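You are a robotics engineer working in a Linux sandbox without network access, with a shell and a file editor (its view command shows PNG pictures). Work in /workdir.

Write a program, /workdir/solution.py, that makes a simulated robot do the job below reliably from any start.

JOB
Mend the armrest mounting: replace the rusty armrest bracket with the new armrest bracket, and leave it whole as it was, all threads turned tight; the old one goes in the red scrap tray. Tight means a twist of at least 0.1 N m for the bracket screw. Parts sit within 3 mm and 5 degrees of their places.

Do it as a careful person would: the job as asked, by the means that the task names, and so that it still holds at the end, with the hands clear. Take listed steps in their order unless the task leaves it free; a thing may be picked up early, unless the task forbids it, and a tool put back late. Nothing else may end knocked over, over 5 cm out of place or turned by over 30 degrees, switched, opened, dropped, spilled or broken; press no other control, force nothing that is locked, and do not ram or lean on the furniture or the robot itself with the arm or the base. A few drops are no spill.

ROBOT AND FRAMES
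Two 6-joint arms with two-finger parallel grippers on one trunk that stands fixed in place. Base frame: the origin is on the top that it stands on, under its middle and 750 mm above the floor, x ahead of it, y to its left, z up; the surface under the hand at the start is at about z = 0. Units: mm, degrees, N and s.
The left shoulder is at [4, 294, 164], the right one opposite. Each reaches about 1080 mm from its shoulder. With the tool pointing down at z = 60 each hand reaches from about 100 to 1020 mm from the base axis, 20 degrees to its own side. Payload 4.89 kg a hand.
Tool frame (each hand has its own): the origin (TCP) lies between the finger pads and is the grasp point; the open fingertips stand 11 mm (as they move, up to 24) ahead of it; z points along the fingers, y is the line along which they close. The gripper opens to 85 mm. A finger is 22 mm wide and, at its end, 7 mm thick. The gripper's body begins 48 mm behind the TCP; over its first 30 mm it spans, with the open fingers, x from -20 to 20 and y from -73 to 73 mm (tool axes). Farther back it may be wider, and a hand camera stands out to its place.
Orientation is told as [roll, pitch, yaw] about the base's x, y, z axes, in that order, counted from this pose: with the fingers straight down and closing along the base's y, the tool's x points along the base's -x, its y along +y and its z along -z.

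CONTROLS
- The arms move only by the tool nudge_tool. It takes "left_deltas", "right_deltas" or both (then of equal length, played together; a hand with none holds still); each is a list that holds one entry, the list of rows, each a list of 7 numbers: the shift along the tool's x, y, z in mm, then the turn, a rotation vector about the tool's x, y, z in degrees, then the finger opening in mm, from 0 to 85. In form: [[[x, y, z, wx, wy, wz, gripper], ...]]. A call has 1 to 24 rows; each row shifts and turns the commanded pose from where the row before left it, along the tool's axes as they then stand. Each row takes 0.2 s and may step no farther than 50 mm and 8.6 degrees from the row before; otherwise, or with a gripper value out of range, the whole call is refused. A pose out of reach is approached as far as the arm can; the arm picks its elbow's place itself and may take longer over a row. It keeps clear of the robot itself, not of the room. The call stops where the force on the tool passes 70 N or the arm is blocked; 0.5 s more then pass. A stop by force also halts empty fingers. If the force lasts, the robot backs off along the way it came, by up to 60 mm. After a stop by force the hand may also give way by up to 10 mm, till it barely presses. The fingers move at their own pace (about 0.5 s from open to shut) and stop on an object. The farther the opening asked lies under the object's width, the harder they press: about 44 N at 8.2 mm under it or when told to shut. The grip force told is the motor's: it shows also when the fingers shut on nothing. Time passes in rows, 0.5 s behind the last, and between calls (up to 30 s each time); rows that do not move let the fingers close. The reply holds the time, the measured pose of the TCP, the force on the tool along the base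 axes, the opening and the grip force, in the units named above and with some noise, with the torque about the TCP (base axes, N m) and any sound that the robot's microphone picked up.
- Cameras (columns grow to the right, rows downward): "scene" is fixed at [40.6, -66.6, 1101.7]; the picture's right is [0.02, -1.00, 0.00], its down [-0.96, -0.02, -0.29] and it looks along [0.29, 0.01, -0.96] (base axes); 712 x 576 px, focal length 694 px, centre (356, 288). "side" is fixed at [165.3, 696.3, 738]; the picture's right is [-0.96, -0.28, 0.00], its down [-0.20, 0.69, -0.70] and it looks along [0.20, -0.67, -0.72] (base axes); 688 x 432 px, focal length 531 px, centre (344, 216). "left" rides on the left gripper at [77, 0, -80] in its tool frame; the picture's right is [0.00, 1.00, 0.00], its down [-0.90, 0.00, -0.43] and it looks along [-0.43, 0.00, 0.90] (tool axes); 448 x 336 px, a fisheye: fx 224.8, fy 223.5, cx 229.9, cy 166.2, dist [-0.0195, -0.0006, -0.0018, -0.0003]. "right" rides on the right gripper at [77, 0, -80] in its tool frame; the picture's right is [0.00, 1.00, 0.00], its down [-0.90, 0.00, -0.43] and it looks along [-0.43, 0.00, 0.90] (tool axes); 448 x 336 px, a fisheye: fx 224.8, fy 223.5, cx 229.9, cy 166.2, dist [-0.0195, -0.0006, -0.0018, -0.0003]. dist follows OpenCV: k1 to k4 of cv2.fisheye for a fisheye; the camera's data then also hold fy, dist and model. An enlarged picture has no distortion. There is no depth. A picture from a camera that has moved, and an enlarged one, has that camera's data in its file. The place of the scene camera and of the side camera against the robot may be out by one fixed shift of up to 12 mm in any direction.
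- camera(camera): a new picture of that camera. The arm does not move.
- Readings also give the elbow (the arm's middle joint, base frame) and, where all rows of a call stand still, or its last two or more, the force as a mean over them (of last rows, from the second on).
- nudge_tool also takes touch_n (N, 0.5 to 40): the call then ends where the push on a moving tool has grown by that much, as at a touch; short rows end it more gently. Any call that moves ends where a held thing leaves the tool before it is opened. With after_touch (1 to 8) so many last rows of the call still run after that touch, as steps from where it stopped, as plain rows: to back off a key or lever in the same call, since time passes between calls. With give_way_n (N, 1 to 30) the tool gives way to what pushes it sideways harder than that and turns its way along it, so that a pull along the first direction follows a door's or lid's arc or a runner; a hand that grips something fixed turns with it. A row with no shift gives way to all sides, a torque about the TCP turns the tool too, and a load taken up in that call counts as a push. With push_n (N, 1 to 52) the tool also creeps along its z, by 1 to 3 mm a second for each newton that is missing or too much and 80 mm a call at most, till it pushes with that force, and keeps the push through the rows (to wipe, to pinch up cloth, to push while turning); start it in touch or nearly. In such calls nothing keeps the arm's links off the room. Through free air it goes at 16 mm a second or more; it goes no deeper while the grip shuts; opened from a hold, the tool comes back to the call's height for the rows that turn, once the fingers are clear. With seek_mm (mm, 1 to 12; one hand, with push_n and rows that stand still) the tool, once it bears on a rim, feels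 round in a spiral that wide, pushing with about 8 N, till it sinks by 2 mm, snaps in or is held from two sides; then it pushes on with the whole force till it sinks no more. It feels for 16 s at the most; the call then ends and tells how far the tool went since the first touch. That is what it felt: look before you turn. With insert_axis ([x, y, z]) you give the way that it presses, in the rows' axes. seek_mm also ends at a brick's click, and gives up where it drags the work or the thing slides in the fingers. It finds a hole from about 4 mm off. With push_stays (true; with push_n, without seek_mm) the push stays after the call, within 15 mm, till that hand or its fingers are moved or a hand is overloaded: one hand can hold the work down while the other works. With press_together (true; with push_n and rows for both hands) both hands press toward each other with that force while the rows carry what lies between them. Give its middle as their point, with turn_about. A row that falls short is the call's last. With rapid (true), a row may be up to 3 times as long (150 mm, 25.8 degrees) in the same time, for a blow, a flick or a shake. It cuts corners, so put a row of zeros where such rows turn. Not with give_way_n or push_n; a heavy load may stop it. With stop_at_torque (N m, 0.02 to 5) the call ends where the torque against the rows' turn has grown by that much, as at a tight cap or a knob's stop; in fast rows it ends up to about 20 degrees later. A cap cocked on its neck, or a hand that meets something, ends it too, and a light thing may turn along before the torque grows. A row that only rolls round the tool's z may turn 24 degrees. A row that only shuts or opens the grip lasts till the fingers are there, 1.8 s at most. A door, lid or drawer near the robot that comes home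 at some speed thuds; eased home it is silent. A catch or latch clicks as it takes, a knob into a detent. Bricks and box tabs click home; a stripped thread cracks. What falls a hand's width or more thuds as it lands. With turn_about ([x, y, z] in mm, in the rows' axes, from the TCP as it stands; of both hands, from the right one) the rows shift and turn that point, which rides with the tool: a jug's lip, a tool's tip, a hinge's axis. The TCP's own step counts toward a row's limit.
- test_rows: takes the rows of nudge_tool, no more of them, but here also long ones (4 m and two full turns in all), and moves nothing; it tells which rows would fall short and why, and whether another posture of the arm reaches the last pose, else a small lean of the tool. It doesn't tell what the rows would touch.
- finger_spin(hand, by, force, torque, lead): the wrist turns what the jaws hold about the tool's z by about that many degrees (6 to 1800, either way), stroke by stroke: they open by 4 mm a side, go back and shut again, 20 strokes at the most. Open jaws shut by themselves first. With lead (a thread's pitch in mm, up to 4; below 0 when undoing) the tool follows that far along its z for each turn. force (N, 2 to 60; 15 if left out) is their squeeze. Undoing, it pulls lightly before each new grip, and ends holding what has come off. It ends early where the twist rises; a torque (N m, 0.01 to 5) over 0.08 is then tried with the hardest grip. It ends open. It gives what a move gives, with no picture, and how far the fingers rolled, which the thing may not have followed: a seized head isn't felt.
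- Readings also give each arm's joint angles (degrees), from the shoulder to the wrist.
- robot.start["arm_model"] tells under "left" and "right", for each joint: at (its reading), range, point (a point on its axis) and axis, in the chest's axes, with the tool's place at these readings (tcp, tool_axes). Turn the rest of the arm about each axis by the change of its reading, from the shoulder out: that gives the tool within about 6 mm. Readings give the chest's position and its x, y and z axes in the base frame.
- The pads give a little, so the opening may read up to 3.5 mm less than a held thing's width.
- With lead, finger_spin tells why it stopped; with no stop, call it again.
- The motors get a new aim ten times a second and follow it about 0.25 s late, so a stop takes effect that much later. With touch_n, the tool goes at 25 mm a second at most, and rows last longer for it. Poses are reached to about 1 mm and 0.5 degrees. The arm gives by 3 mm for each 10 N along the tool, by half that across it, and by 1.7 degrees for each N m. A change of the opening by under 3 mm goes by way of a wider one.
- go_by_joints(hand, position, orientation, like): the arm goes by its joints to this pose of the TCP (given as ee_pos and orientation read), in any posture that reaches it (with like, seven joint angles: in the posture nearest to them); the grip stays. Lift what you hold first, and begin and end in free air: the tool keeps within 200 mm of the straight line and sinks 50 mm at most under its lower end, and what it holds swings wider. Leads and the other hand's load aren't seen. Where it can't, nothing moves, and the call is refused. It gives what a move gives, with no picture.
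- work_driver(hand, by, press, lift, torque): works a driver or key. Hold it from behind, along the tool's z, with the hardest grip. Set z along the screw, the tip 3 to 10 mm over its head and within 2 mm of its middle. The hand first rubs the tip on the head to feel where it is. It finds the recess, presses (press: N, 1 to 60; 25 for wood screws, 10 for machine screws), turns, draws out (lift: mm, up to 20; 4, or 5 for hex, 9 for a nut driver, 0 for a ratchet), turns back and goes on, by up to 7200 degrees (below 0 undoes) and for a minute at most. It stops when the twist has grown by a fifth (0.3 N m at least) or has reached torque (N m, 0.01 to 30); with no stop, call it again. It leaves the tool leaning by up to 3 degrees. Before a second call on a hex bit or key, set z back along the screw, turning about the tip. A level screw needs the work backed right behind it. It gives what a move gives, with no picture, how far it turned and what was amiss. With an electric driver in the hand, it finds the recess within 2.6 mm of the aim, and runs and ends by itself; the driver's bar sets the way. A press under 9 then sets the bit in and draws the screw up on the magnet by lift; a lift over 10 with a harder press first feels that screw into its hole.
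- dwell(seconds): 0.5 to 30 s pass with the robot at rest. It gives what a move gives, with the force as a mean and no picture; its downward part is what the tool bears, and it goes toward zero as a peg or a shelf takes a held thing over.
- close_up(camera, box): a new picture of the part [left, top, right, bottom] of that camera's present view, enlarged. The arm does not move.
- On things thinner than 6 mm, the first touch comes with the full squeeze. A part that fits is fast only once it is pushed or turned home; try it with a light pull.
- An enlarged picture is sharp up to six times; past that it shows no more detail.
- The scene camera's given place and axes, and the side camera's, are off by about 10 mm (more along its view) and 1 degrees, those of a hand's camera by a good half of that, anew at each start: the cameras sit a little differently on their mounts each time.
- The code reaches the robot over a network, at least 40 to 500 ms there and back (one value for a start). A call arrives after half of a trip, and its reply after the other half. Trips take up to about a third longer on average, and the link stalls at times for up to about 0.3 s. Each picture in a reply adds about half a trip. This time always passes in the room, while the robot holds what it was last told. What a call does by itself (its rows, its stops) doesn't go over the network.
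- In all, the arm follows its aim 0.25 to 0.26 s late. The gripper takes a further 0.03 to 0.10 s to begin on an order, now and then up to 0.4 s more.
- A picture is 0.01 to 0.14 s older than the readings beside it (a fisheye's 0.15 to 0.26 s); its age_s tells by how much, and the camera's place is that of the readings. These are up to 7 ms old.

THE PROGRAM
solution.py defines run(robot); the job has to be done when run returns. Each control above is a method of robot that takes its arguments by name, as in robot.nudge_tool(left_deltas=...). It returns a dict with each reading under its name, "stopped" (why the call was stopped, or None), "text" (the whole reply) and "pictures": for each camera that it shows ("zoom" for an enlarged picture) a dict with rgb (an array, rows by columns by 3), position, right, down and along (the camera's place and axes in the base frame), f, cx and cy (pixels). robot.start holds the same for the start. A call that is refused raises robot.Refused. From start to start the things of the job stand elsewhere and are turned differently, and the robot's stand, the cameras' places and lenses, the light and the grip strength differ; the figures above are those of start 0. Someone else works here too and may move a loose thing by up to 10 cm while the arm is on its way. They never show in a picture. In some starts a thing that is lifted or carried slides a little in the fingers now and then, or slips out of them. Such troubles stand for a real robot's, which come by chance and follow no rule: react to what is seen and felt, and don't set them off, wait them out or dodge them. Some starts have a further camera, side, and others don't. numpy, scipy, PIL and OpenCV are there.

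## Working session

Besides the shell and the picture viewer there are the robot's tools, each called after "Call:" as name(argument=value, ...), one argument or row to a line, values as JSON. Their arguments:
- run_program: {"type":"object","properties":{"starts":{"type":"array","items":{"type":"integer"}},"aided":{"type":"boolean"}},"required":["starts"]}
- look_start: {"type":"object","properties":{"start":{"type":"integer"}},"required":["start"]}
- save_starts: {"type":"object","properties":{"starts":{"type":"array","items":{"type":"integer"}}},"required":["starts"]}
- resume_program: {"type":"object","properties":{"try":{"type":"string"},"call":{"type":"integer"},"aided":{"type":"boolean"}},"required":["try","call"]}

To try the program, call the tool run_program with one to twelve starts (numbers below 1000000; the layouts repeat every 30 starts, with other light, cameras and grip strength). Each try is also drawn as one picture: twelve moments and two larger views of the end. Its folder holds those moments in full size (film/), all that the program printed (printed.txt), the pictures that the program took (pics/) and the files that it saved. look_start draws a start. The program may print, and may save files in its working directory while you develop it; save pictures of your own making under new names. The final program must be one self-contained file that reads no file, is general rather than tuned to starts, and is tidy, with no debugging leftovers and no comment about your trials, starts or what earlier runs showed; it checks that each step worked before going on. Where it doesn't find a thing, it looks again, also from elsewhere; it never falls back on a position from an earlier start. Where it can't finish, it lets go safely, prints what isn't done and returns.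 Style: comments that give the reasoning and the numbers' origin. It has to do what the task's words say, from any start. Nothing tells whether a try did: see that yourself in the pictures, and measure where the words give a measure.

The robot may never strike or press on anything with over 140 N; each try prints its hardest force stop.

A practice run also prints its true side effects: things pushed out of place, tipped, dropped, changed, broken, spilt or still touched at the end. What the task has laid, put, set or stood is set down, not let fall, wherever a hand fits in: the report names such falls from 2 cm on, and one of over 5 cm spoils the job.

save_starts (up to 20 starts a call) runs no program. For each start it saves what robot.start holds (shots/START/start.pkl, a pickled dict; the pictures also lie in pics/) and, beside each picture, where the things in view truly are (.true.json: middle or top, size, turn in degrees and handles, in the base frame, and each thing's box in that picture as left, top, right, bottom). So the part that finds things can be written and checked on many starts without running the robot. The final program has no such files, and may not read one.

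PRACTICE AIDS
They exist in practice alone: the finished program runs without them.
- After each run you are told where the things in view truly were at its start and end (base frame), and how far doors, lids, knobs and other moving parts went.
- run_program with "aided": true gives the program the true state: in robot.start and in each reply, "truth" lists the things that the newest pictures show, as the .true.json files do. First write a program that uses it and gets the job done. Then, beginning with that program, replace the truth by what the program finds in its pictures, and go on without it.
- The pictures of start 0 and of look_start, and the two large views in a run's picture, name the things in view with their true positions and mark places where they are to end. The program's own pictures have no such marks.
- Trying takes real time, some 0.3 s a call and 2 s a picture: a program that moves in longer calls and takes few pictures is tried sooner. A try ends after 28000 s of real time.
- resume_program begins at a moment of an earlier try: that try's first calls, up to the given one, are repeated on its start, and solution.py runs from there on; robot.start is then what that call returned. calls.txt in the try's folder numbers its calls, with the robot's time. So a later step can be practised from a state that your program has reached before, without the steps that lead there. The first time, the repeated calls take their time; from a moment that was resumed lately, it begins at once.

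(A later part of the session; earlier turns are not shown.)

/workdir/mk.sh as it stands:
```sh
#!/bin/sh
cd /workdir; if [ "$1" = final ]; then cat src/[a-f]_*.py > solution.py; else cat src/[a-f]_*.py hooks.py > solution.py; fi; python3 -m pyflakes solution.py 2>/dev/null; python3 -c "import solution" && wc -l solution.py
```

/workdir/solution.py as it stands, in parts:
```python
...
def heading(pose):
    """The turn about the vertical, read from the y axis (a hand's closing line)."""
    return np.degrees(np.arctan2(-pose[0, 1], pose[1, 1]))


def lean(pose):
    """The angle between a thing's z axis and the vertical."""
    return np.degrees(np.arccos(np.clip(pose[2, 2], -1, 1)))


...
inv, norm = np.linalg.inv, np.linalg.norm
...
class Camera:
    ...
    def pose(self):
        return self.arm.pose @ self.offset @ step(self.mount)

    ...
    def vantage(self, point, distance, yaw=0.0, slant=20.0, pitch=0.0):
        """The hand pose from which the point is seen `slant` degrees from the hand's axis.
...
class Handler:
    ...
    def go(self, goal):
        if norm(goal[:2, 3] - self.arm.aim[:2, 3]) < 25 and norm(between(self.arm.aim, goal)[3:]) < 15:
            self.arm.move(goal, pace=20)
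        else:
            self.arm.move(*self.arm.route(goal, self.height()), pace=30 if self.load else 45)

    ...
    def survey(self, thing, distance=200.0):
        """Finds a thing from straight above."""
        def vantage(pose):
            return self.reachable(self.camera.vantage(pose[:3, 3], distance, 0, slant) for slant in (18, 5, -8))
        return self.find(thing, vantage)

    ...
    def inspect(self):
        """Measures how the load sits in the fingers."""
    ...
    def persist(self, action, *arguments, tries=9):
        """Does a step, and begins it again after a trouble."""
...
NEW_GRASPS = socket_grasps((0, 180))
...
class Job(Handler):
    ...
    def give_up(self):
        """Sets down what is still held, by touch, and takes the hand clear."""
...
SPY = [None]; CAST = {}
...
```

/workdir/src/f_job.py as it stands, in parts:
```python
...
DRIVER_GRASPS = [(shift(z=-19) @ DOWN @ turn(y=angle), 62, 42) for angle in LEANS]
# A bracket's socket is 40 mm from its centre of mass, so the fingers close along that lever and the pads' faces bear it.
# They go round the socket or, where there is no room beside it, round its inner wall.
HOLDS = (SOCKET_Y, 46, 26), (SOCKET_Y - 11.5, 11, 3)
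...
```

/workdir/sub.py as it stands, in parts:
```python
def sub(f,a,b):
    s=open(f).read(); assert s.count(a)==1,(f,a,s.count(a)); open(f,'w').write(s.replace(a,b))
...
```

```bash
cd /workdir && cat src/a_geo.py src/d_arm.py; cat drop.py; cat hooks.py; cat sub.py
```

```text
"""Replace the rusty armrest bracket of a seat by the new one.

Order of work: cover off, screws undone with the electric driver and stood in
their block, rusty bracket into the red tray, new bracket onto the pins, screws
in and driven tight, cover on.

The left hand does the work; the right one only pushes the driver's bar across.
Every place comes from the left hand's camera: a thing is found by its outline
and colours, then its edge model is fitted to the picture. The same fit tells
how a thing sits in the fingers, so a slide there is allowed for. Lengths are in
mm, angles in degrees, poses are 4 x 4 matrices in the base frame.
"""
from functools import cache
from itertools import product

import cv2
import numpy as np
from scipy.optimize import least_squares
from scipy.spatial import ConvexHull
from scipy.spatial.transform import Rotation


class Trouble(Exception):
    """A step did not go as it should; it may be begun again with a new look."""


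class Unfinished(Exception):
    """A step has failed too often, and the job cannot go on."""


# --------------------------------------------------------------------- poses

def shift(x=0.0, y=0.0, z=0.0):
    pose = np.eye(4)
    pose[:3, 3] = x, y, z
    return pose


def turn(x=0.0, y=0.0, z=0.0):
    """The turn by a rotation vector."""
    pose = np.eye(4)
    pose[:3, :3] = Rotation.from_rotvec([x, y, z], degrees=True).as_matrix()
    return pose


def step(six):
    """A shift and a rotation vector, as in a row of nudge_tool, as a pose."""
    return shift(*six[:3]) @ turn(*six[3:])


def between(first, second):
    """The step that leads from one pose to another, in the axes of the first."""
    change = inv(first) @ second
    return np.r_[change[:3, 3], Rotation.from_matrix(change[:3, :3]).as_rotvec(degrees=True)]


def apply(pose, points):
    return np.asarray(points, float) @ pose[:3, :3].T + pose[:3, 3]


def unit(vectors):
    return vectors / (norm(vectors, axis=-1, keepdims=True) + 1e-12)


def wrap(angle):
    return (angle + 180.0) % 360.0 - 180.0


def heading(pose):
    """The turn about the vertical, read from the y axis (a hand's closing line)."""
    return np.degrees(np.arctan2(-pose[0, 1], pose[1, 1]))


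def lean(pose):
    """The angle between a thing's z axis and the vertical."""
    return np.degrees(np.arccos(np.clip(pose[2, 2], -1, 1)))


def level(point, yaw=0.0):
    return shift(*point) @ turn(z=yaw)


def raised(pose, by):
    return shift(z=by) @ pose


def at_height(pose, z):
    return raised(pose, z - pose[2, 3])


def tilts(*angles):
    """No tilt, and tilts by each of these angles to all sides, about 8 degrees apart."""
    return [np.eye(4)] + [turn(*apply(turn(z=side), [angle, 0, 0])) for angle in angles
                          for side in np.linspace(0, 360, 4 * round(angle / 5 + 0.5), endpoint=False)]


def crossing(lines):
    """The point nearest to some lines (each a point and a unit direction), and by how much they miss it."""
    across = [np.eye(3) - np.outer(way, way) for _, way in lines]
    place = np.linalg.solve(sum(across), sum(a @ point for a, (point, _) in zip(across, lines)))
    return place, max(norm(np.cross(place - point, way)) for point, way in lines)


def bearing(vector):
    return np.degrees(np.arctan2(vector[1], vector[0]))


inv, norm = np.linalg.inv, np.linalg.norm
DOWN = turn(y=180)  # the tool's axes at the orientation [0, 0, 0]


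# -------------------------------------------------------------------- moving

# From the arm's model: the wrist lies 242 mm behind the TCP, in a plane 134 mm beside
# the first axis. With the wrist under 200 mm from that axis the shoulder swings in under it.
WRIST, ARM_OFFSET, NEAREST = np.array([0, 0, -242.0]), 134.0, 200.0


def ceiling(distance):
    """How high the TCP gets with the wrist this far out: the shoulder's height, 790 mm of arm, a level link."""
    return 164 + np.sqrt(max(790 ** 2 - (distance - 110) ** 2, 0)) + WRIST[2]


class Arm:
    """One arm: its readings, and its moves as rows of nudge_tool."""

    def __init__(self, robot, side):
        self.robot, self.side = robot, side
        self.foot = np.array(robot.start['arm_model'][side]['point'][0][:2])  # the upright first axis
        self.sound = ''  # the last thing heard
        self.read(robot.start)
        self.aim = self.pose  # the commanded pose, from which rows count
        self.opening = min(85.0, self.gap)

    def read(self, reply):
        self.pose = shift(*reply[self.side + '_ee_pos'])
        self.pose[:3, :3] = Rotation.from_euler('xyz', reply[self.side + '_orientation'], degrees=True).as_matrix()
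        self.pose = self.pose @ DOWN
        self.gap = reply[self.side + '_finger_gap']
        self.force, self.torque = reply[self.side + '_wrist_force'], reply[self.side + '_ft_torque']
        self.roll = reply[self.side + '_joint angles'][6]
        self.sound = next((line for line in reply['text'].splitlines() if line.startswith('heard')), self.sound)

    def rows(self, poses):
        return [[*map(float, between(a, b)), float(self.opening)] for a, b in zip([self.aim] + poses, poses)]

    def nudge(self, poses, **options):
        """Plays one row to each pose. Tells whether a touch ended it; a stop not asked for is a Trouble."""
        try:
            reply = self.robot.nudge_tool(**{self.side + '_deltas': [self.rows(poses)]}, **options)
        except self.robot.Refused as refusal:
            raise Trouble(f'a move was refused: {refusal}') from None
        self.read(reply)
        stop = reply['stopped'] or ''
        touched = 'as much as was asked' in stop
        # The hand scatters by half a millimetre round its aim, so a small miss is believed only in part.
        miss = self.pose[:3, 3] - poses[-1][:3, 3]
        self.aim = shift(*(-0.65 * miss if norm(miss) < 1.5 and not stop else 0 * miss)) @ self.pose
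        if stop and not touched and 'seek_mm' not in options:
            raise Trouble(stop)
        return touched

    def move(self, *poses, pace=45.0, touch=None):
        """Goes through the poses in straight lines, `pace` mm a row. Tells whether it touched."""
        path = []
        for start, end in zip((self.aim,) + poses, poses):
            change = between(start, end)
            count = int(max(norm(change[:3]) / pace, norm(change[3:]) / 7.5)) + 1
            path += [start @ step(change * (k + 1) / count) for k in range(count)]
        if pace > 10:
            path.append(path[-1])  # time to come to rest
        # A further call begins with the last one's end again, since the hand may have lagged behind it.
        for first in range(0, max(len(path) - 1, 1), 23):
            if self.nudge(path[first:first + 24], **({'touch_n': touch} if touch else {})):
                return True
        # A long move may end up to 2 % of its length off, and a short one makes that up.
        if 5 < norm(between(self.pose, poses[-1])) < 20 and not touch:
            self.nudge([poses[-1]] * 2)
        if norm(between(self.pose, poses[-1])) > 8:
            raise Trouble('the hand has not got to where it was sent')
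        return False

    def rise(self, by, pace=10.0):
        self.move(raised(self.aim, by), pace=pace)

    def bring(self, point, goal, **options):
        """Shifts the hand, without turning it, so that a point of the tool frame comes to `goal`."""
        return self.move(shift(*(goal - apply(self.aim, point))) @ self.aim, **options)

    def fingers(self, opening):
        self.opening = opening
        self.nudge([self.aim])

    def polar(self, pose):
        """The wrist's distance and bearing from the first axis, and the last joint's angle."""
        out = apply(pose, WRIST)[:2] - self.foot
        slant = np.degrees(np.arcsin(ARM_OFFSET / max(norm(out), ARM_OFFSET)))
        return np.array([norm(out), bearing(out), wrap(heading(pose) - bearing(out) - slant)])

    def wrist_line(self, pose):
        """Points along the level housing, 39 mm in radius, that joins the forearm to the wrist."""
        across = apply(turn(z=heading(pose) - self.polar(pose)[2]), [0, 1, 0])
        joint = apply(pose, WRIST) + 100 * unit(np.cross(across, pose[:3, 2]))
        return joint + np.outer(np.linspace(0, ARM_OFFSET + 20, 8), across)

    def route(self, goal, height):
        """Poses that lead to `goal`: up, round the arm's foot at that height or more, and down.

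        The hand turns the way that keeps the last joint within its range.
        """
        start, end = self.polar(self.aim), self.polar(goal)
        start[2] = self.roll + wrap(start[2] - self.roll)
        tilts = [turn(z=-heading(pose)) @ shift(*-pose[:3, 3]) @ pose for pose in (self.aim, goal)]
        top = max(self.aim[2, 3], goal[2, 3])
        count = int(max(abs(end[1] - start[1]) / 20, abs(end[2] - start[2]) / 60)) + 1
        # A long turn of the hand swings its load right round, so it is made at the end that is farther from the foot.
        lag = int(np.sign(end[0] - start[0])) if abs(end[2] - start[2]) > 200 else 0
        poses = []
        for share in np.linspace(0, 1, (1 + abs(lag)) * count + 1):
            distance, angle, roll = start + (share + min(share, 1 - share) * np.array([lag, lag, -lag])) * (end - start)
            slant = np.degrees(np.arcsin(ARM_OFFSET / max(distance, ARM_OFFSET)))
            pose = turn(z=roll + angle + slant) @ tilts[0] @ step(share * between(*tilts))
            wrist = self.foot + apply(turn(z=angle), [distance, 0, 0])[:2]
            poses.append(shift(*(wrist - apply(pose, WRIST)[:2]), max(height, min(top, ceiling(distance)))) @ pose)
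        return poses + [goal]

    def reaches(self, goal, height):
        """Whether the arm gets to `goal`, with its shoulder clear of what stands under the hand."""
        if self.polar(goal)[0] < NEAREST:
            return False
        try:
            reply = self.robot.test_rows(**{self.side + '_deltas': [self.rows(self.route(goal, height))]})
        except self.robot.Refused:
            return False
        return 'every row is in reach' in reply['text']


class Camera:
    """A hand's camera."""

    def __init__(self, arm):
        self.arm, self.lens = arm, arm.robot.start['pictures'][arm.side]
        self.offset = inv(arm.pose) @ told_pose(self.lens)
        self.mount = np.zeros(6)
        # The darker pixels of the picture's lower third are the gripper. In neutral light its red/green is 1.04
        # and its blue/green 0.95, and brighter things take on four fifths of the cast that it shows.
        lower = self.lens['rgb'][-110:-15, 60:-60].reshape(-1, 3).astype(float)
        gripper = lower[np.argsort(lower.sum(axis=1))][len(lower) // 10:len(lower) * 4 // 9]
        self.cast = 0.8 * (hue(gripper.mean(axis=0)) - np.log([1.04, 0.95]))

    def pose(self):
        return self.arm.pose @ self.offset @ step(self.mount)

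    def take(self, points, margin=0.0):
        """An enlarged picture of these points and `margin` mm round them."""
        lens = self.lens
        local = apply(inv(self.pose()), np.atleast_2d(points))
        angle = np.arctan2(norm(local[:, :2], axis=1), local[:, 2])[:, None]
        pixels = unit(local[:, :2]) * lens['f'] * angle * (1 + lens['dist'][0] * angle ** 2) + [lens['cx'], lens['cy']]
        extra = lens['f'] * np.arctan(margin / norm(local, axis=1))[:, None]
        size = np.array(lens['rgb'].shape[1::-1]) - 1
        low, high = np.clip([(pixels - extra).min(axis=0), (pixels + extra).max(axis=0)], 0, size)
        # A box of 76 pixels is the sixfold enlargement; past 330 the picture's rim is drawn out.
        half = np.clip((high - low) / 2, 38, [170, 165])
        middle = np.clip((low + high) / 2, half, size - half)
        corners = [int(c) for c in np.r_[middle - half, middle + half]]
        reply = self.arm.robot.close_up(camera=self.arm.side, box=corners)
        return Picture(reply['pictures']['zoom'], self.arm.pose, self.arm.gap, self.mount, self.cast)

    def vantage(self, point, distance, yaw=0.0, slant=20.0, pitch=0.0):
        """The hand pose from which the point is seen `slant` degrees from the hand's axis.

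        25 degrees is the picture's middle; the fingertips begin at about 33.
        """
        sight = apply(turn(y=-slant), [0, 0, distance])
        return level(point, yaw) @ turn(y=-pitch) @ DOWN @ shift(*-(self.offset[:3, 3] + sight))

def truth_of(name, near):
    r = SPY[0].robot.camera(camera='scene'); T = [t for t in r.get('truth', []) if t['name'] == name and 'centre' in t]
    T.sort(key=lambda t: norm(np.array(t['centre'][:2]) - near[:2]))
    return [(t['centre'], t.get('yaw'), t.get('tilt')) for t in T[:1]]
def drop_on_way(job, goal, n):
    arm = job.arm; poses = arm.route(goal, job.height()); path = []
    for a, b in zip([arm.aim] + poses, poses):
        c = between(a, b); k = int(max(norm(c[:3]) / 30, norm(c[3:]) / 7.5)) + 1
        path += [a @ step(c * (i + 1) / k) for i in range(k)]
    path = path[:n + 3]
    if len(path) > 24: arm.nudge(path[:len(path) - 24]); path = path[-24:]
    rows = arm.rows(path)
    for r in rows[-4:]: r[6] = job.width + 14.0
    arm.read(SPY[0].nudge_tool(left_deltas=[rows])); arm.aim = arm.pose
    arm.nudge([arm.aim] * 2); arm.fingers(0.0); job.back_off()
def _run(robot):
    job = Job(robot); arm = job.arm; job.persist(job.get_bearings)
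    rng = np.random.default_rng(int(abs(robot.start['left_ee_pos'][0]) * 10) + SEED); home = None
    def take():
        if not job.load:
            job.pick(job.new, NEW_GRASPS, 45); job.lift(max(35, REST_Z + 40 - job.new.pose[2, 3]))
            if norm(job.new.pose[:2, 3] - arm.foot) < 300: arm.move(shift(max(0, 240 - job.new.pose[0, 3])) @ arm.aim, pace=15)
    def back():
        take(); job.go(job.camera.vantage(job.mount.pose[:3, 3], 215, heading(job.mount.pose @ inv(job.grip)), 1.5)); job.inspect()
        print('   held', job.width, 'swing', between(G0[0], job.grip))
        job.go(shift(max(0, 240 - home[0, 3]), 0, 45) @ home @ inv(job.grip)); arm.move(raised(home, 30) @ inv(job.grip), pace=15); job.let_down()
    G0 = [None]; seize = job.seize
    def s2(*a): seize(*a); G0[0] = job.grip
    job.seize = s2
    try:
        for k in range(4):
            job.persist(take)
            if home is None: home = job.new.pose
            n = int(rng.integers(2, 14)); drop_on_way(job, job.camera.vantage(job.mount.pose[:3, 3], 215, heading(job.mount.pose @ inv(job.grip)), 1.5), n)
            print('drop', n, arm.pose[:3, 3].round(), truth_of('armrest bracket', arm.pose[:3, 3]))
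            job.persist(back, tries=5)
    except Unfinished as e: print('stopped', e); job.give_up()
SEED = 0


# ---------------------------------------------------------------- dev hooks
import pickle, time
np.set_printoptions(precision=1, suppress=True, linewidth=200)
class Spy:
    def __init__(s, robot):
        s.robot = robot; s.start = robot.start; s.last = robot.start; s.Refused = robot.Refused; s.n = 0; s.calls = 0; s.truth = robot.start.get('truth'); s.tag = ''
        if 'left' not in s.start.get('pictures', {}):
            s.start = dict(s.start, pictures={h: robot.camera(camera=h)['pictures'][h] for h in ('left', 'right')})
        if 'arm_model' not in s.start: s.start['arm_model'] = dict(left=dict(point=[[60, 420, 0]]), right=dict(point=[[60, -420, 0]]))
    def __getattr__(s, name):
        def call(**k):
            r = getattr(s.robot, name)(**k); s.calls += 1
            if 'left_ee_pos' in r: s.last = r
            if name == 'close_up':
                s.n += 1; s.truth = r.get('truth'); p = r['pictures']['zoom']
                d = dict(p, last={a: b for a, b in s.last.items() if a not in ('pictures', 'truth')}, truth=s.truth, mount=MOUNT[0], cast=CAST[k['camera']], side=k['camera'])
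                d['rgb'] = cv2.imencode('.png', p['rgb'])[1]
                pickle.dump(d, open('p%03d.pkl' % s.n, 'wb'))
            elif name != 'test_rows':
                for l in r['text'].split('\n'):
                    if l.startswith('heard'): print('      >', l, 't', r['t'])
                    elif 'leant' in l or 'out of reach' in l: print('NOTE', l[:150])
            return r
        return call
    def st(s, tag='', h='left'):
        l = s.last; print('     ', tag, 't', l['t'], l[h+'_ee_pos'], l[h+'_orientation'], 'F', l[h+'_wrist_force'], 'T', l[h+'_ft_torque'], 'gap', l[h+'_finger_gap'], (l['stopped'] or '')[-40:] if tag not in ('touch',) else '')
MOUNT = [np.zeros(6)]
SPY = [None]; CAST = {}
_cinit = Camera.__init__
def cinit(self, arm): _cinit(self, arm); CAST[arm.side] = self.cast
Camera.__init__ = cinit
NAMES = {id(v): k for k, v in list(globals().items()) if isinstance(v, Shape)}
def true_poses(shape):
    n = NAMES[id(shape)]; out = []
    for t in SPY[0].truth or []:
        if 'centre' not in t: continue
        c = np.array(t['centre'], float); y = t.get('yaw', 0); m = t['name']
        if (m == 'armrest bracket' and n == 'NEW') or (m == 'rusty armrest bracket' and n in ('RUSTY', 'COVERED')): out.append((c, (0, 25, 4), t))
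        if m == 'screw cover' and n == 'COVER': out.append((c, (0, 0, 8.5), t))
        if m == 'screw block' and n == 'BLOCK': out.append((c, (0, 0, -6), t))
        if m == 'red scrap tray' and n == 'TRAY': out.append((c, (0, 0, -12.5), t))
        if m == 'tool block' and n == 'STAND': out.append((c, (42, 0, -35), t))
        if m == 'typist seat' and n == 'BARE': out.append((c, (0, -155, -32), t))
        if m == 'bracket screw' and n == 'SCREW': out.append((c, (0, 0, -7.5), t))
        if m == 'electric cross screwdriver shaft' and n == 'DRIVER' and t.get('pivot'): out.append((np.array(t['pivot'], float), (0, 0, -220), t))
    return out
_fit = fit; LASTFIT = []
def fit(*a, **k):
    r = _fit(*a, **k); LASTFIT.append(round(float(r[1]), 2)); return r
_locate = locate; LOG = []
def locate(shape, picture, guesses, radius, doubt, *more):
    LASTFIT.clear(); t0 = time.process_time(); pose = _locate(shape, picture, guesses, radius, doubt, *more); n = NAMES[id(shape)]; s = SPY[0]
    LOG.append(dict(n=s.n, shape=n, pose=pose, guesses=guesses, radius=radius, doubt=doubt, screens=[(p, [k for k, v in globals().items() if isinstance(v, Shape) and so in v.solids][:1]) for p, so in picture.screens[5:]]))
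    pickle.dump(LOG, open('log.pkl', 'wb'))
    ref = pose if pose is not None else guesses[0]; T = sorted(true_poses(shape), key=lambda o: norm(apply(ref, o[1]) - o[0]))
    e = 'err %s tilt %s/%.0f' % (apply(ref, T[0][1]) - T[0][0], T[0][2].get('tilt'), lean(ref)) if T else ''
    tints = [round(picture.tint(apply(ref, p), c), 1) for p, c in shape.patches]
    print('   p%03d' % s.n, n, 'OK' if pose is not None else 'NONE', ref[:3, 3], '%.1f' % heading(ref), [LASTFIT[0], max(LASTFIT)], tints, e)
    return pose
_calibrate = calibrate
def calibrate(*a):
    r = _calibrate(*a); MOUNT[0] = r[0]; print('   calib', r[0], r[1][:3, 3], round(r[2], 2)); return r
_nudge = Arm.nudge; MOVES = []
def nudge(self, poses, **o):
    g0 = self.gap; a0 = self.aim; p0 = self.pose
    try: r = _nudge(self, poses, **o)
    except Trouble: SPY[0].st('STOP', self.side); raise
    MOVES.append((self.side, a0, p0, poses[-1], self.pose, len(poses), o, r, SPY[0].last['t'], self.force))
    if r or 'push_n' in o or (len(poses) == 1 and g0 - self.gap > 3): SPY[0].st('touch' if r else 'push' if o else 'grip', self.side)
    return r
Arm.nudge = nudge
_release = Handler.release
def release(self, pose):
    print('      release: off', between(pose, self.arm.pose @ self.grip)); _release(self, pose)
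Handler.release = release
_run = run
def run(robot):
    import builtins, io, traceback
    SPY[0] = Spy(robot); f = open('dev.txt', 'w'); P = builtins.print
    def pr(*a, **k):
        text = ' '.join(map(str, a))
        if not text.startswith(' '): text += '   [t %.0f, call %d]' % (SPY[0].last['t'], SPY[0].calls)
        P(text, file=f, flush=True)
        if not text.startswith((' ', 'done')): P(text[:170])
    globals()['print'] = pr
    try: _run(SPY[0])
    except Exception: pr(' ' + traceback.format_exc()); pr('CRASH', traceback.format_exc().split('\n')[-2])
    pickle.dump(MOVES, open('moves.pkl', 'wb'))
_drive_in = Job.drive_in
def drive_in(self):
    n = len(MOVES); r = _drive_in(self); print('      in:', ' '.join('%.1f/%.0f' % (m[4][2, 3], m[9][2]) for m in MOVES[n:]), 'T', self.arm.torque, r); return r
Job.drive_in = drive_in
_run_screw = Job.run_screw
def run_screw(self, screw, mount, inward):
    r = _run_screw(self, screw, mount, inward)
    if not r: print('MISS of the bit')
    return r
Job.run_screw = run_screw
_match = match_brass
def match_brass(shape, pictures, guesses, radius):
    pose = _match(shape, pictures, guesses, radius); s = SPY[0]; ref = pose if pose is not None else guesses[0]
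    T = sorted(true_poses(shape), key=lambda o: norm(apply(ref, o[1]) - o[0]))
    print('   p%03d' % s.n, 'BRASS', 'OK' if pose is not None else 'NONE', ref[:3, 3], 'tilt %.0f' % lean(ref), 'to %.0f' % bearing(-ref[:3, 2]), 'err %s tilt %s' % (apply(ref, T[0][1]) - T[0][0], T[0][2].get('tilt')) if T else '')
    return pose
_drive_out = Job.drive_out
def _say(name):
    f = getattr(Job, name)
    def g(self, *a): print('    --', name, 't', SPY[0].last['t'], 'call', SPY[0].calls); return f(self, *a)
    setattr(Job, name, g)
for _n in ('recover', 'lay_out', 'stand_up'): _say(_n)
def sub(f,a,b):
    s=open(f).read(); assert s.count(a)==1,(f,a,s.count(a)); open(f,'w').write(s.replace(a,b))
def cut(f,a,b,new):
    s=open(f).read(); i=s.index(a); j=s.index(b,i); open(f,'w').write(s[:i]+new+s[j:])
G,S,C,A,H,J=['src/'+n+'.py' for n in ('a_geo','b_shapes','c_eye','d_arm','e_handler','f_job')]
```

```bash
cd /workdir && cat src/b_shapes.py
```

```text
# -------------------------------------------------------------------- shapes

class Solid:
    """A convex body, given by its corners."""

    def __init__(self, corners):
        self.hull = ConvexHull(corners)
        self.planes = np.unique(self.hull.equations.round(6), axis=0)

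    def hides(self, points, eye):
        """For which points the line of sight to the eye passes through this body."""
        sight = eye - points
        height = (points + 0.3 * unit(sight)) @ self.planes[:, :3].T + self.planes[:, 3]
        rate = sight @ self.planes[:, :3].T + 1e-9
        enters = np.where(rate < 0, -height / rate, 0).max(axis=-1)
        leaves = np.where(rate > 0, -height / rate, 1).min(axis=-1)
        return np.maximum(enters, 0) < np.minimum(leaves, 1)

    def holds(self, points, margin):
        """Which points lie in this body or within `margin` of its faces."""
        return np.all(points @ self.planes[:, :3].T + self.planes[:, 3] < margin, axis=1)

    def edges(self):
        """The two ends of each edge and the normals of the two faces that meet in it."""
        hull = self.hull
        for face, neighbours in enumerate(hull.neighbors):
            for corner, other in enumerate(neighbours):
                normals = hull.equations[[face, other], :3]
                if other > face and normals[0] @ normals[1] < 0.9999:
                    yield (*hull.points[np.delete(hull.simplices[face], corner)], *normals)


class Shape:
    """What a camera can see of a thing.

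    solids: its convex parts. marks: closed lines on its faces (holes, print), each
    with the face's normal. patches: points, and the colour that they show from above.
    spacing: the distance between its edge points, which also sets how finely it is searched for.
    tolerance: how far its real edges may lie from these.
    """

    def __init__(self, solids, marks=(), patches=(), spacing=3.0, tolerance=0.4):
        self.solids, self.patches, self.spacing, self.tolerance = solids, patches, spacing, tolerance
        lines = [(*edge, owner) for owner, solid in enumerate(solids) for edge in solid.edges()]
        lines += [(a, b, normal, normal, -1) for loop, normal in marks for a, b in sides(loop)]
        samples = [(point, unit(b - a), front, back, owner, length / spacing)
                   for a, b, front, back, owner in lines for point, length in spread(a, b, spacing)]
        self.points, self.tangents, self.front, self.back, self.owner, lengths = map(np.array, zip(*samples))
        # Two faces that meet at under 50 degrees show no line, except as an outline.
        self.sharp = (np.sum(self.front * self.back, axis=1) < 0.64) | (self.owner < 0)
        # Marks are flat, so neither shade nor a side face shifts them: they count more.
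        self.weights = lengths * np.where(self.owner < 0, 3.0, 1.0)

    def visible(self, eye):
        """The indices of the edge points that an eye (in the shape's frame) sees as edges."""
        sight = unit(eye - self.points)
        front, back = np.sum(sight * self.front, axis=1), np.sum(sight * self.back, axis=1)
        index = np.flatnonzero((front * back < 0) | (self.sharp & (np.minimum(front, back) > 0.1)))
        for owner, solid in enumerate(self.solids):
            index = index[(self.owner[index] == owner) | ~solid.hides(self.points[index], eye)]
        return index


def sides(loop):
    return zip(loop, np.roll(loop, -1, axis=0))


def spread(a, b, spacing):
    """Points along a line, each with the length that it stands for."""
    count = max(1, round(norm(b - a) / spacing))
    return [(a + (b - a) * (k + 0.5) / count, norm(b - a) / count) for k in range(count)]


def circle(radius, x=0.0, y=0.0, z=0.0, corners=24):
    angles = np.arange(corners) * 2 * np.pi / corners
    return np.column_stack([radius * np.cos(angles), radius * np.sin(angles), 0 * angles]) + [x, y, z]


def oblong(half_x, half_y, y=0.0, z=0.0, rounding=0.0):
    quarters = circle(rounding, corners=12)
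    loop = []
    for k, (sx, sy) in enumerate(((1, 1), (-1, 1), (-1, -1), (1, -1))):
        arc = quarters[np.arange(3 * k, 3 * k + 4) % 12] if rounding else quarters[:1]
        loop.append(arc + [sx * (half_x - rounding), y + sy * (half_y - rounding), z])
    return np.vstack(loop)


def box(xs, ys, zs):
    return Solid([(x, y, z) for x in xs for y in ys for z in zs])


def turned(profile, x=0.0):
    """A round body from (radius, z) pairs."""
    return Solid(np.vstack([circle(radius, x, 0, z) for radius, z in profile]))


def dots(xs, ys, z):
    return np.array([(x, y, z) for x in xs for y in ys], float)


def fingertip(gap):
    """How far the fingertips stand ahead of the TCP; they swing on links 57 mm long."""
    return 24.3 - 57 + np.sqrt(57 ** 2 - (gap / 2 - 5.5) ** 2)


def gripper_solids(gap):
    """The parts of the gripper that can get in its own camera's way, in the tool frame."""
    tip, inner = fingertip(gap), gap / 2
    solids = [box((-38, 38), (-45, 45), (-120, -55))]
    for side in (-1, 1):
        solids.append(box((-11.5, 11.5), (side * (inner + 0.6), side * (inner + 15)), (tip - 40, tip + 0.5)))
        knuckle = dots((-20, 20), (side * (inner + 8), side * (inner + 34)), tip - 34)
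        solids.append(Solid(np.vstack([knuckle, dots((-21, 21), (side * 4, side * 70), -70)])))
    return solids


@cache
def hand_points(gap):
    """Points on the edges of the gripper and of its camera's housing, in the tool frame."""
    return Shape(gripper_solids(gap) + [box((55, 100), (-25, 25), (-110, -60))], spacing=5).points


# Colours, as ranges of red/green and of blue/green that hold under any light.
GREY = ((0.85, 1.12), (0.88, 1.3))
WOOD = ((1.08, 1.45), (0.55, 0.85))
RUST = ((1.3, 2.6), (0.6, 1.1))
RED = ((1.9, 20.0), (0.7, 1.5))
GREEN = ((0.02, 0.6), (0.2, 0.9))
YELLOW = ((1.1, 1.7), (0.01, 0.4))
BRASS = ((0.95, 1.3), (0.3, 0.85))

# The parts' sizes, measured in calibrated close pictures. A bracket's frame lies
# in its middle hole on top of the plate, x along the holes, y toward the socket.
# The "mount" is the frame of a bracket that sits on the seat. The cover's frame
# lies in its open underside, that of any other thing in the middle of its top.
UP = np.array([0.0, 0.0, 1.0])
SCREW_HOLES, PIN_HOLES, BLOCK_HOLES = (-66.0, 0.0, 66.0), (-33.0, 33.0), (-34.0, 0.0, 34.0)
PLATE, PIN_TOP, COVER_HEIGHT, BLOCK_HEIGHT, BLOCK_BORE = 5.0, 11.0, 17.0, 12.0, 7.5
SCREW_LENGTH, HEAD_HEIGHT, THREAD = 15.0, 4.0, 6.5  # THREAD: how far a screw turns in
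SOCKET_Y, SOCKET_TOP, SOCKET_BOTTOM = 61.0, 25.0, -17.0
DRIVER_LENGTH, BAR_DEPTH, STAND_BORE = 220.0, 118.0, 64.0
# Heights over the table.
MOUNT_Z, SEAT_Z, REST_Z, TRAY_Z, TRAY_FLOOR, DRIVER_Z, STAND_Z = 75.0, 70.0, 33.0, 25.0, 4.0, 226.0, 70.0
# On a flat top a bracket lies on its plate's far edge and its socket: 12 mm in 72.
LYING = shift(z=8.9) @ turn(x=9.5)
# Face down it has the same outline; only its socket stands 13 mm lower over the plate.
FACES = np.eye(4), shift(z=-PLATE) @ turn(y=180)

BRACKET_SOLIDS = [box((-88, 88), (-24, 24), (-PLATE, 0)), box((-24, 24), (24, 48), (-PLATE, 0)),
                  box((-24, 24), (48, 74), (SOCKET_BOTTOM, SOCKET_TOP))]


def bracket(colour):
    holes = [(circle(3.9, x, z=z), normal) for x in SCREW_HOLES + PIN_HOLES for z, normal in ((0, UP), (-PLATE, -UP))]
    return Shape(BRACKET_SOLIDS, holes, patches=[(dots(range(-70, 71, 20), (-19, 19), 0), colour),
                                                 (dots((-15, 0, 15), (30, 38), 0), colour)])


def driver():
    """A yellow body with a black cross on top and a black pad on two sides, its nose and its shaft."""
    rings = [(5.5 * (1 - np.sin(a)), 5.5 * (1 - np.cos(a))) for a in np.radians([0, 30, 60, 85])]
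    body = Solid(np.vstack([oblong(20.7 - inset, 20.7 - inset, z=z, rounding=5.51 - inset)
                            for inset, depth in rings for z in (0.3 - depth, depth - 108.3)]))
    cross = np.vstack([apply(turn(z=90 * k), [(5, -1, 0.4), (5, 1, 0.4), (1, 1, 0.4)]) for k in range(4)])
    pad = np.array([(21.1, 12.85, -30), (21.1, -12.85, -30), (21.1, -12.85, -102), (21.1, 12.85, -102)])
    return Shape([body, turned([(14, -108), (14, -124), (5, -134)]), turned([(3.2, -134), (3.2, -208)])],
                 marks=[(cross, UP)] + [(pad * [side, 1, 1], np.array([side, 0, 0])) for side in (-1, 1)],
                 patches=[(dots((-12, 12), (-12, 12), 0), YELLOW)])


NEW, RUSTY, DRIVER = bracket(GREY), bracket(RUST), driver()
COVER = Shape([box((-84, 84), (-16, 16), (0, COVER_HEIGHT))],
              patches=[(dots(range(-70, 71, 20), (-8, 8), COVER_HEIGHT), GREY)])
COVERED = Shape(BRACKET_SOLIDS + COVER.solids, patches=COVER.patches + RUSTY.patches[1:])
# The bare seat shows its two pins, and three threaded inserts in patches of bare wood.
BARE = Shape([turned([(3, -PLATE), (3, PIN_TOP - 1.5), (1.8, PIN_TOP)], x) for x in PIN_HOLES],
             marks=[(circle(radius, x, z=-PLATE), UP) for x in SCREW_HOLES for radius in (3.6, 5.1)], spacing=2,
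             patches=[(np.vstack([circle(8, x, z=-PLATE, corners=4) for x in SCREW_HOLES]), WOOD),
                      (dots((-45, -22, 22, 45), (-8, 8), -PLATE), GREY)])
# The seat, in the mount's frame; its side bulges.
SEAT = Shape([Solid(np.vstack([oblong(180 - inset, 200 - inset, -155, z, rounding=90 - inset)
                               for z, inset in ((-PLATE, 10), (-18, 0), (-50, 0), (-MOUNT_Z, 14))]))], spacing=50)
BLOCK = Shape([box((-50, 50), (-16, 16), (-BLOCK_HEIGHT, 0))], marks=[(circle(3.9, x), UP) for x in BLOCK_HOLES],
              patches=[(dots((-44, -17, 17, 44), (-9, 9), 0), WOOD)])
TRAY = Shape([Solid(np.vstack([oblong(110, 70, rounding=12), oblong(105, 65, z=-TRAY_Z, rounding=8)]))],
             patches=[(dots((-90, -45, 0, 45, 90), (-50, 0, 50), -12), RED)], spacing=6, tolerance=1.0)
RIM = Shape([box(xs, ys, (-TRAY_Z, 0)) for s in (-1, 1)
             for xs, ys in (((-110, 110), (64 * s, 70 * s)), ((104 * s, 110 * s), (-70, 70)))], spacing=50)
# The stand's frame lies in the electric driver's hole.
STAND = Shape([box((-53, 137), (-35, 35), (-STAND_Z, 0))], marks=[(circle(5.3), UP)], spacing=4,
              patches=[(dots((-40, -20, 20), (-22, 0, 22), 0), WOOD)])
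SCREW = Shape([turned([(4.27, 0), (5.5, -1.3), (5.5, -HEAD_HEIGHT)]),
               turned([(2.95, -HEAD_HEIGHT), (2.95, 1.6 - SCREW_LENGTH), (1.6, -SCREW_LENGTH)])],
              marks=[(circle(4.27), UP)], patches=[(circle(3.8, corners=8), BRASS)], spacing=0.45, tolerance=0.15)
```

```bash
cd /workdir && cat > /tmp/e.py <<'EOF'
from sub import *
sub(J,"""# A bracket's socket is 40 mm from its centre of mass, so the fingers close along that lever and the pads' faces bear it.
# They go round the socket or, where there is no room beside it, round its inner wall.""",
"""# A bracket's socket is 40 mm from its centre of mass, so the fingers close along that lever and the pads' faces bear
# it. They go round the socket or, where there is no room beside it, round its inner wall.""")
sub(G,"""The left hand does the work; the right one only pushes the driver's bar across.
Every place comes from the left hand's camera: a thing is found by its outline
and colours, then its edge model is fitted to the picture. The same fit tells
how a thing sits in the fingers, so a slide there is allowed for. Lengths are in
mm, angles in degrees, poses are 4 x 4 matrices in the base frame.""",
"""The left hand does the work; the right one pushes the driver's bar across, and
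helps to turn over a bracket that has fallen on its face. Every place comes from
the left hand's camera: a thing is found by its outline and colours, then its
edge model is fitted to the picture. The same fit tells how a thing sits in the
fingers, so a slide there is allowed for. Lengths are in mm, angles in degrees,
poses are 4 x 4 matrices in the base frame.""")
EOF
PYTHONPATH=. python3 /tmp/e.py; ./mk.sh; ls runs | grep 065; for s in 6 29 12; do echo == $s; grep -v '^ ' runs/065_start$s/dev.txt | cut -c1-200; done; cat /tmp/res417.py
```

```text
1890 solution.py
065_start0
065_start1
065_start12
065_start14
065_start22
065_start27
065_start29
065_start6
== 6
drop 12 [457. -25. 271.] [([413.0, -54.0, 104.0], -98.0, 18)]   [t 80, call 60]
drop 11 [437.  -7. 271.] [([318.0, 175.0, 23.0], 155.0, 178)]   [t 147, call 105]
drop 4 [295. 127. 270.] [([185.0, 145.0, 30.0], -137.0, 170)]   [t 230, call 158]
drop 7 [355.  68. 270.] [([292.0, 66.0, 20.0], -106.0, 152)]   [t 307, call 208]
== 29
drop 7 [398.  66. 270.] [([323.0, 43.0, 40.0], 81.0, 120)]   [t 73, call 61]
stopped the new bracket was not found within reach   [t 142, call 102]
== 12
drop 7 [356. 122. 270.] [([298.0, 135.0, 28.0], -81.0, 24)]   [t 98, call 60]
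drop 13 [474.   3. 269.] [([399.0, 43.0, 114.0], -85.0, 16)]   [t 180, call 104]
drop 9 [397.  84. 272.] [([308.0, 99.0, 46.0], -141.0, 35)]   [t 261, call 148]
stopped the new bracket was not found within reach   [t 343, call 188]

def _run(robot):
    job = Job(robot); arm = job.arm; arm.opening = 60
    arm.move(at_height(arm.aim, 420))
    job.block.pose = level([415, 190, 12], -90); job.calibrate()
    job.mount.shape = BARE; job.mount.pose = level([355, 5, 75]); job.homes = {}
    job.cover.pose = job.mount.pose @ COVER_PARK
    job.tray.pose = level([256, 399, 25]); job.survey(job.tray, 340)
    job.rusty.pose = level([264, 419, 4], 180) @ LYING; job.survey(job.rusty, 340)
    job.new.pose = level([248, 237, 33])
    try: job.persist(job.fit_new); print('done: new')
    except Unfinished as e: print('stopped', e)
```

```bash
cd /workdir && cat > /tmp/flip.py <<'EOF'

def truth_of(name, near):
    r = SPY[0].robot.camera(camera='scene'); T = [t for t in r.get('truth', []) if t['name'] == name and 'centre' in t]
    T.sort(key=lambda t: norm(np.array(t['centre'][:2]) - near[:2]))
    return [(t['centre'], t.get('yaw'), t.get('tilt')) for t in T[:1]]
def _run(robot):
    job = Job(robot); arm = job.arm; job.new.fallen = True; job.persist(job.get_bearings)
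    job.cover.pose = job.survey(job.mount); job.persist(job.cover_off)
    print('seen', job.new.pose[:3, 3], lean(job.new.pose))
    try:
        job.persist(job.take_bracket, job.new, NEW_GRASPS, tries=4)
        job.go(job.camera.vantage(job.mount.pose[:3, 3], 215, heading(job.mount.pose @ inv(job.grip)), 1.5)); job.inspect()
        print('held', truth_of('armrest bracket', arm.pose[:3, 3]))
    except Unfinished as e: print('stopped', e); job.give_up()
EOF
./mk.sh && cat /tmp/flip.py >> solution.py; sed -n 100,108p runs/065_start6/calls.txt | cut -c1-150
```

```text
1890 solution.py
100 136.8 s nudge_tool
101 138.0 s nudge_tool
102 141.5 s nudge_tool
103 142.7 s nudge_tool
104 143.6 s nudge_tool
105 144.8 s nudge_tool
106 146.9 s nudge_tool
107 147.0 s camera
108 147.3 s test_rows
```

Call:
resume_program(
  try="065_start6",
  call=106,
  aided=true,
)

```text
start 6: the program ran to its end; ended at 319 s after 109 calls; force stops 0; side effects: ts bracket l is still touched; picture: runs/066_start6/film.png
truly, at the start (base frame, mm): armrest bracket middle [231.0, 154.0, 37.0], turned -103.0 degrees; armrest bracket middle [405.0, -380.0, 79.0], turned 90.0 degrees; screw cover middle [405.0, -45.0, 84.0], turned -90.0 degrees; screw cover middle [405.0, -355.0, 84.0], turned -90.0 degrees; rusty armrest bracket middle [405.0, -20.0, 79.0], turned -90.0 degrees; scrap top [329.0, 334.0, 4.0], turned -96.0 degrees; seat leaflet middle [619.0, 329.0, 133.0], turned -91.0 degrees; typist seat middle [405.0, -200.0, 43.0], turned -90.0 degrees; screw block middle [465.0, 140.0, 6.0], turned -90.0 degrees; red scrap tray middle [329.0, 334.0, 13.0], turned -96.0 degrees; cross screwdriver middle [322.0, 487.0, 101.0], turned -1.0 degrees
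truly, at the end (base frame, mm): armrest bracket middle [478.0, -80.0, 186.0], turned -90.0 degrees; armrest bracket middle [405.0, -380.0, 79.0], turned 90.0 degrees; bracket screw middle [339.0, -45.0, 72.0], turned -90.0 degrees; bracket screw middle [405.0, -45.0, 72.0], turned -90.0 degrees; bracket screw middle [471.0, -45.0, 72.0], turned -90.0 degrees; screw cover middle [447.0, -155.0, 79.0], turned -90.0 degrees; screw cover middle [405.0, -355.0, 84.0], turned -90.0 degrees; rusty armrest bracket middle [405.0, -20.0, 79.0], turned -90.0 degrees; scrap top [328.0, 335.0, 4.0], turned -96.0 degrees; typist seat middle [405.0, -200.0, 43.0], turned -90.0 degrees; screw block middle [465.0, 140.0, 6.0], turned -90.0 degrees; bracket rest middle [231.0, 154.0, 14.0], turned -103.0 degrees; seat leaflet middle [619.0, 329.0, 133.0], turned -91.0 degrees
truly, parts that move: way bar (green end pushed in: it drives in; red: o slides from -5 (shut) to 5 (open) mm: -5 at the start, -5 to -5 on the way, -5 at the end; electric cross screwdriver shaft turns from 0 (shut) to 360 (open) degrees: 0 at the start, 0 to 0 on the way, 0 at the end
seen [294.5 184.9  28.5] 178.48557809217812   [t 234, call 65]
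held [([478.0, -80.0, 186.0], -90.0, 0)]   [t 317, call 106]
```

```bash
cd /workdir && cut -c1-190 runs/066_start6/dev.txt | tail -40
```

```text
   p002 BLOCK OK [454.5 139.3  18.2] -90.0 [0.97, 0.97] [1.0] err [-10.5  -0.7   6.2] tilt 0/0
   p003 BLOCK OK [456.3 139.3  19.1] -90.1 [0.83, 0.84] [1.0] err [-8.7 -0.7  7.1] tilt 0/0
   p004 BLOCK OK [456.9 139.3  19.5] -90.1 [0.39, 0.85] [1.0] err [-8.1 -0.7  7.5] tilt 0/0
   p005 BLOCK OK [461.7 147.3  19.5] -90.1 [0.25, 0.87] [1.0] err [-3.3  7.3  7.5] tilt 0/0
   p006 BLOCK OK [462.5 144.6  21.9] -90.0 [0.15, 0.84] [1.0] err [-2.5  4.6  9.9] tilt 0/0
   p007 BLOCK OK [454.8 139.5  15.6] -89.9 [0.28, 0.94] [1.0] err [-10.2  -0.5   3.6] tilt 0/0
   p008 BLOCK OK [463.8 132.7  18.7] -89.9 [0.22, 0.83] [1.0] err [-1.2 -7.3  6.7] tilt 0/0
   p009 BLOCK OK [464.3 134.8  21. ] -90.0 [0.16, 1.0] [1.0] err [-0.7 -5.2  9. ] tilt 0/0
   p010 BLOCK OK [456.1 139.1  18.4] -90.0 [1.0, 1.0] [1.0] err [-8.9 -0.9  6.4] tilt 0/0
   calib [ 0.8  1.9  9.2 -0.5  0.  -0.2] [464.2 140.2  12. ] 0.85
   p012 COVERED OK [405.1 -45.1  75. ] 0.2 [0.81, 0.81] [1.0, 1.0] err [ 0.1 -0.1  0. ] tilt 0/0
   p013 NEW OK [294.5 184.9  28.5] -114.7 [0.71, 0.77] [1.0, 1.0] err [-1.  -0.6  0.9] tilt 178/178
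   p014 TRAY OK [326.4 331.9  25. ] -5.9 [0.86, 0.86] [1.0] err [-1.6 -3.1 -0.5] tilt 0/0
   p017 DRIVER OK [236.7 490.2 226. ] -1.4 [0.99, 0.99] [1.0] err [-1.3 -0.9  0. ] tilt None/1
   p018 COVERED OK [404.5 -44.5  75. ] 0.3 [0.87, 0.88] [1.0, 1.0] err [-0.7  0.5  0. ] tilt 0/0
   p019 COVER OK [403.6 -44.4  74.9] 0.4 [1.0, 1.0] [1.0] err [-1.4  0.6 -0.6] tilt 0/0
      > heard: snap t 220.4
      grip t 220.4 [403.8, -45.0, 103.7] [0.2, -0.5, 0.5] F [0.0, -3.0, 1.7] T [-0.05, 0.0, -0.02] gap 31.8 
      > heard: pop t 222.2
   p020 COVER OK [ 443.7 -154.2   82.2] 0.4 [0.91, 0.91] [1.0] err [-1.3  0.8 -0.3] tilt 0/0
      touch t 231.5 [445.7, -154.9, 98.8] [0.0, -0.1, 0.2] F [-0.5, -0.3, 1.1] T [0.01, -0.16, -0.05] gap 31.8 
      release: off [ 0.7 -0.1  0.7 -0.2 -0.1 -0.2]
seen [294.5 184.9  28.5] 178.48557809217812   [t 234, call 65]
   p021 NEW OK [294.9 185.5  28. ] -114.8 [0.75, 0.75] [1.0, 1.0] err [-0.6 -0.   0.3] tilt 178/178
      grip t 247.1 [351.1, 159.8, 57.5] [-1.8, -1.1, -114.5] F [0.0, 1.4, 0.7] T [-0.03, -0.01, -0.03] gap 25.8 
   p022 NEW OK [444.  -20.9 332. ] 43.8 [0.68, 0.73] [1.0, 1.0] err [0.3 0.8 0.7] tilt 125/125
      grip t 273.8 [382.3, 2.6, 321.8] [0.6, -79.9, 43.7] F [-2.6, -0.9, 0.3] T [0.2, -0.14, 0.33] gap 26.1 
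      touch t 290.2 [432.8, -219.1, 116.5] [13.2, 44.9, 9.9] F [-0.2, -0.9, -3.2] T [0.09, 0.04, -0.04] gap 26.1 
   p023 NEW OK [ 423.8 -274.7   80.4] 0.5 [0.58, 0.58] [1.0, 1.0] err [-1.4  0.4  1.3] tilt 9/9
      grip t 309.7 [423.1, -218.2, 116.4] [9.1, -0.5, 0.6] F [2.3, 0.0, 0.9] T [0.08, 0.03, 0.03] gap 25.9 
   p024 NEW OK [ 477.3 -105.1  182.8] 0.4 [0.75, 0.76] [1.0, 1.0] err [-0.8 -0.1  0.8] tilt 0/0
held [([478.0, -80.0, 186.0], -90.0, 0)]   [t 317, call 106]
```

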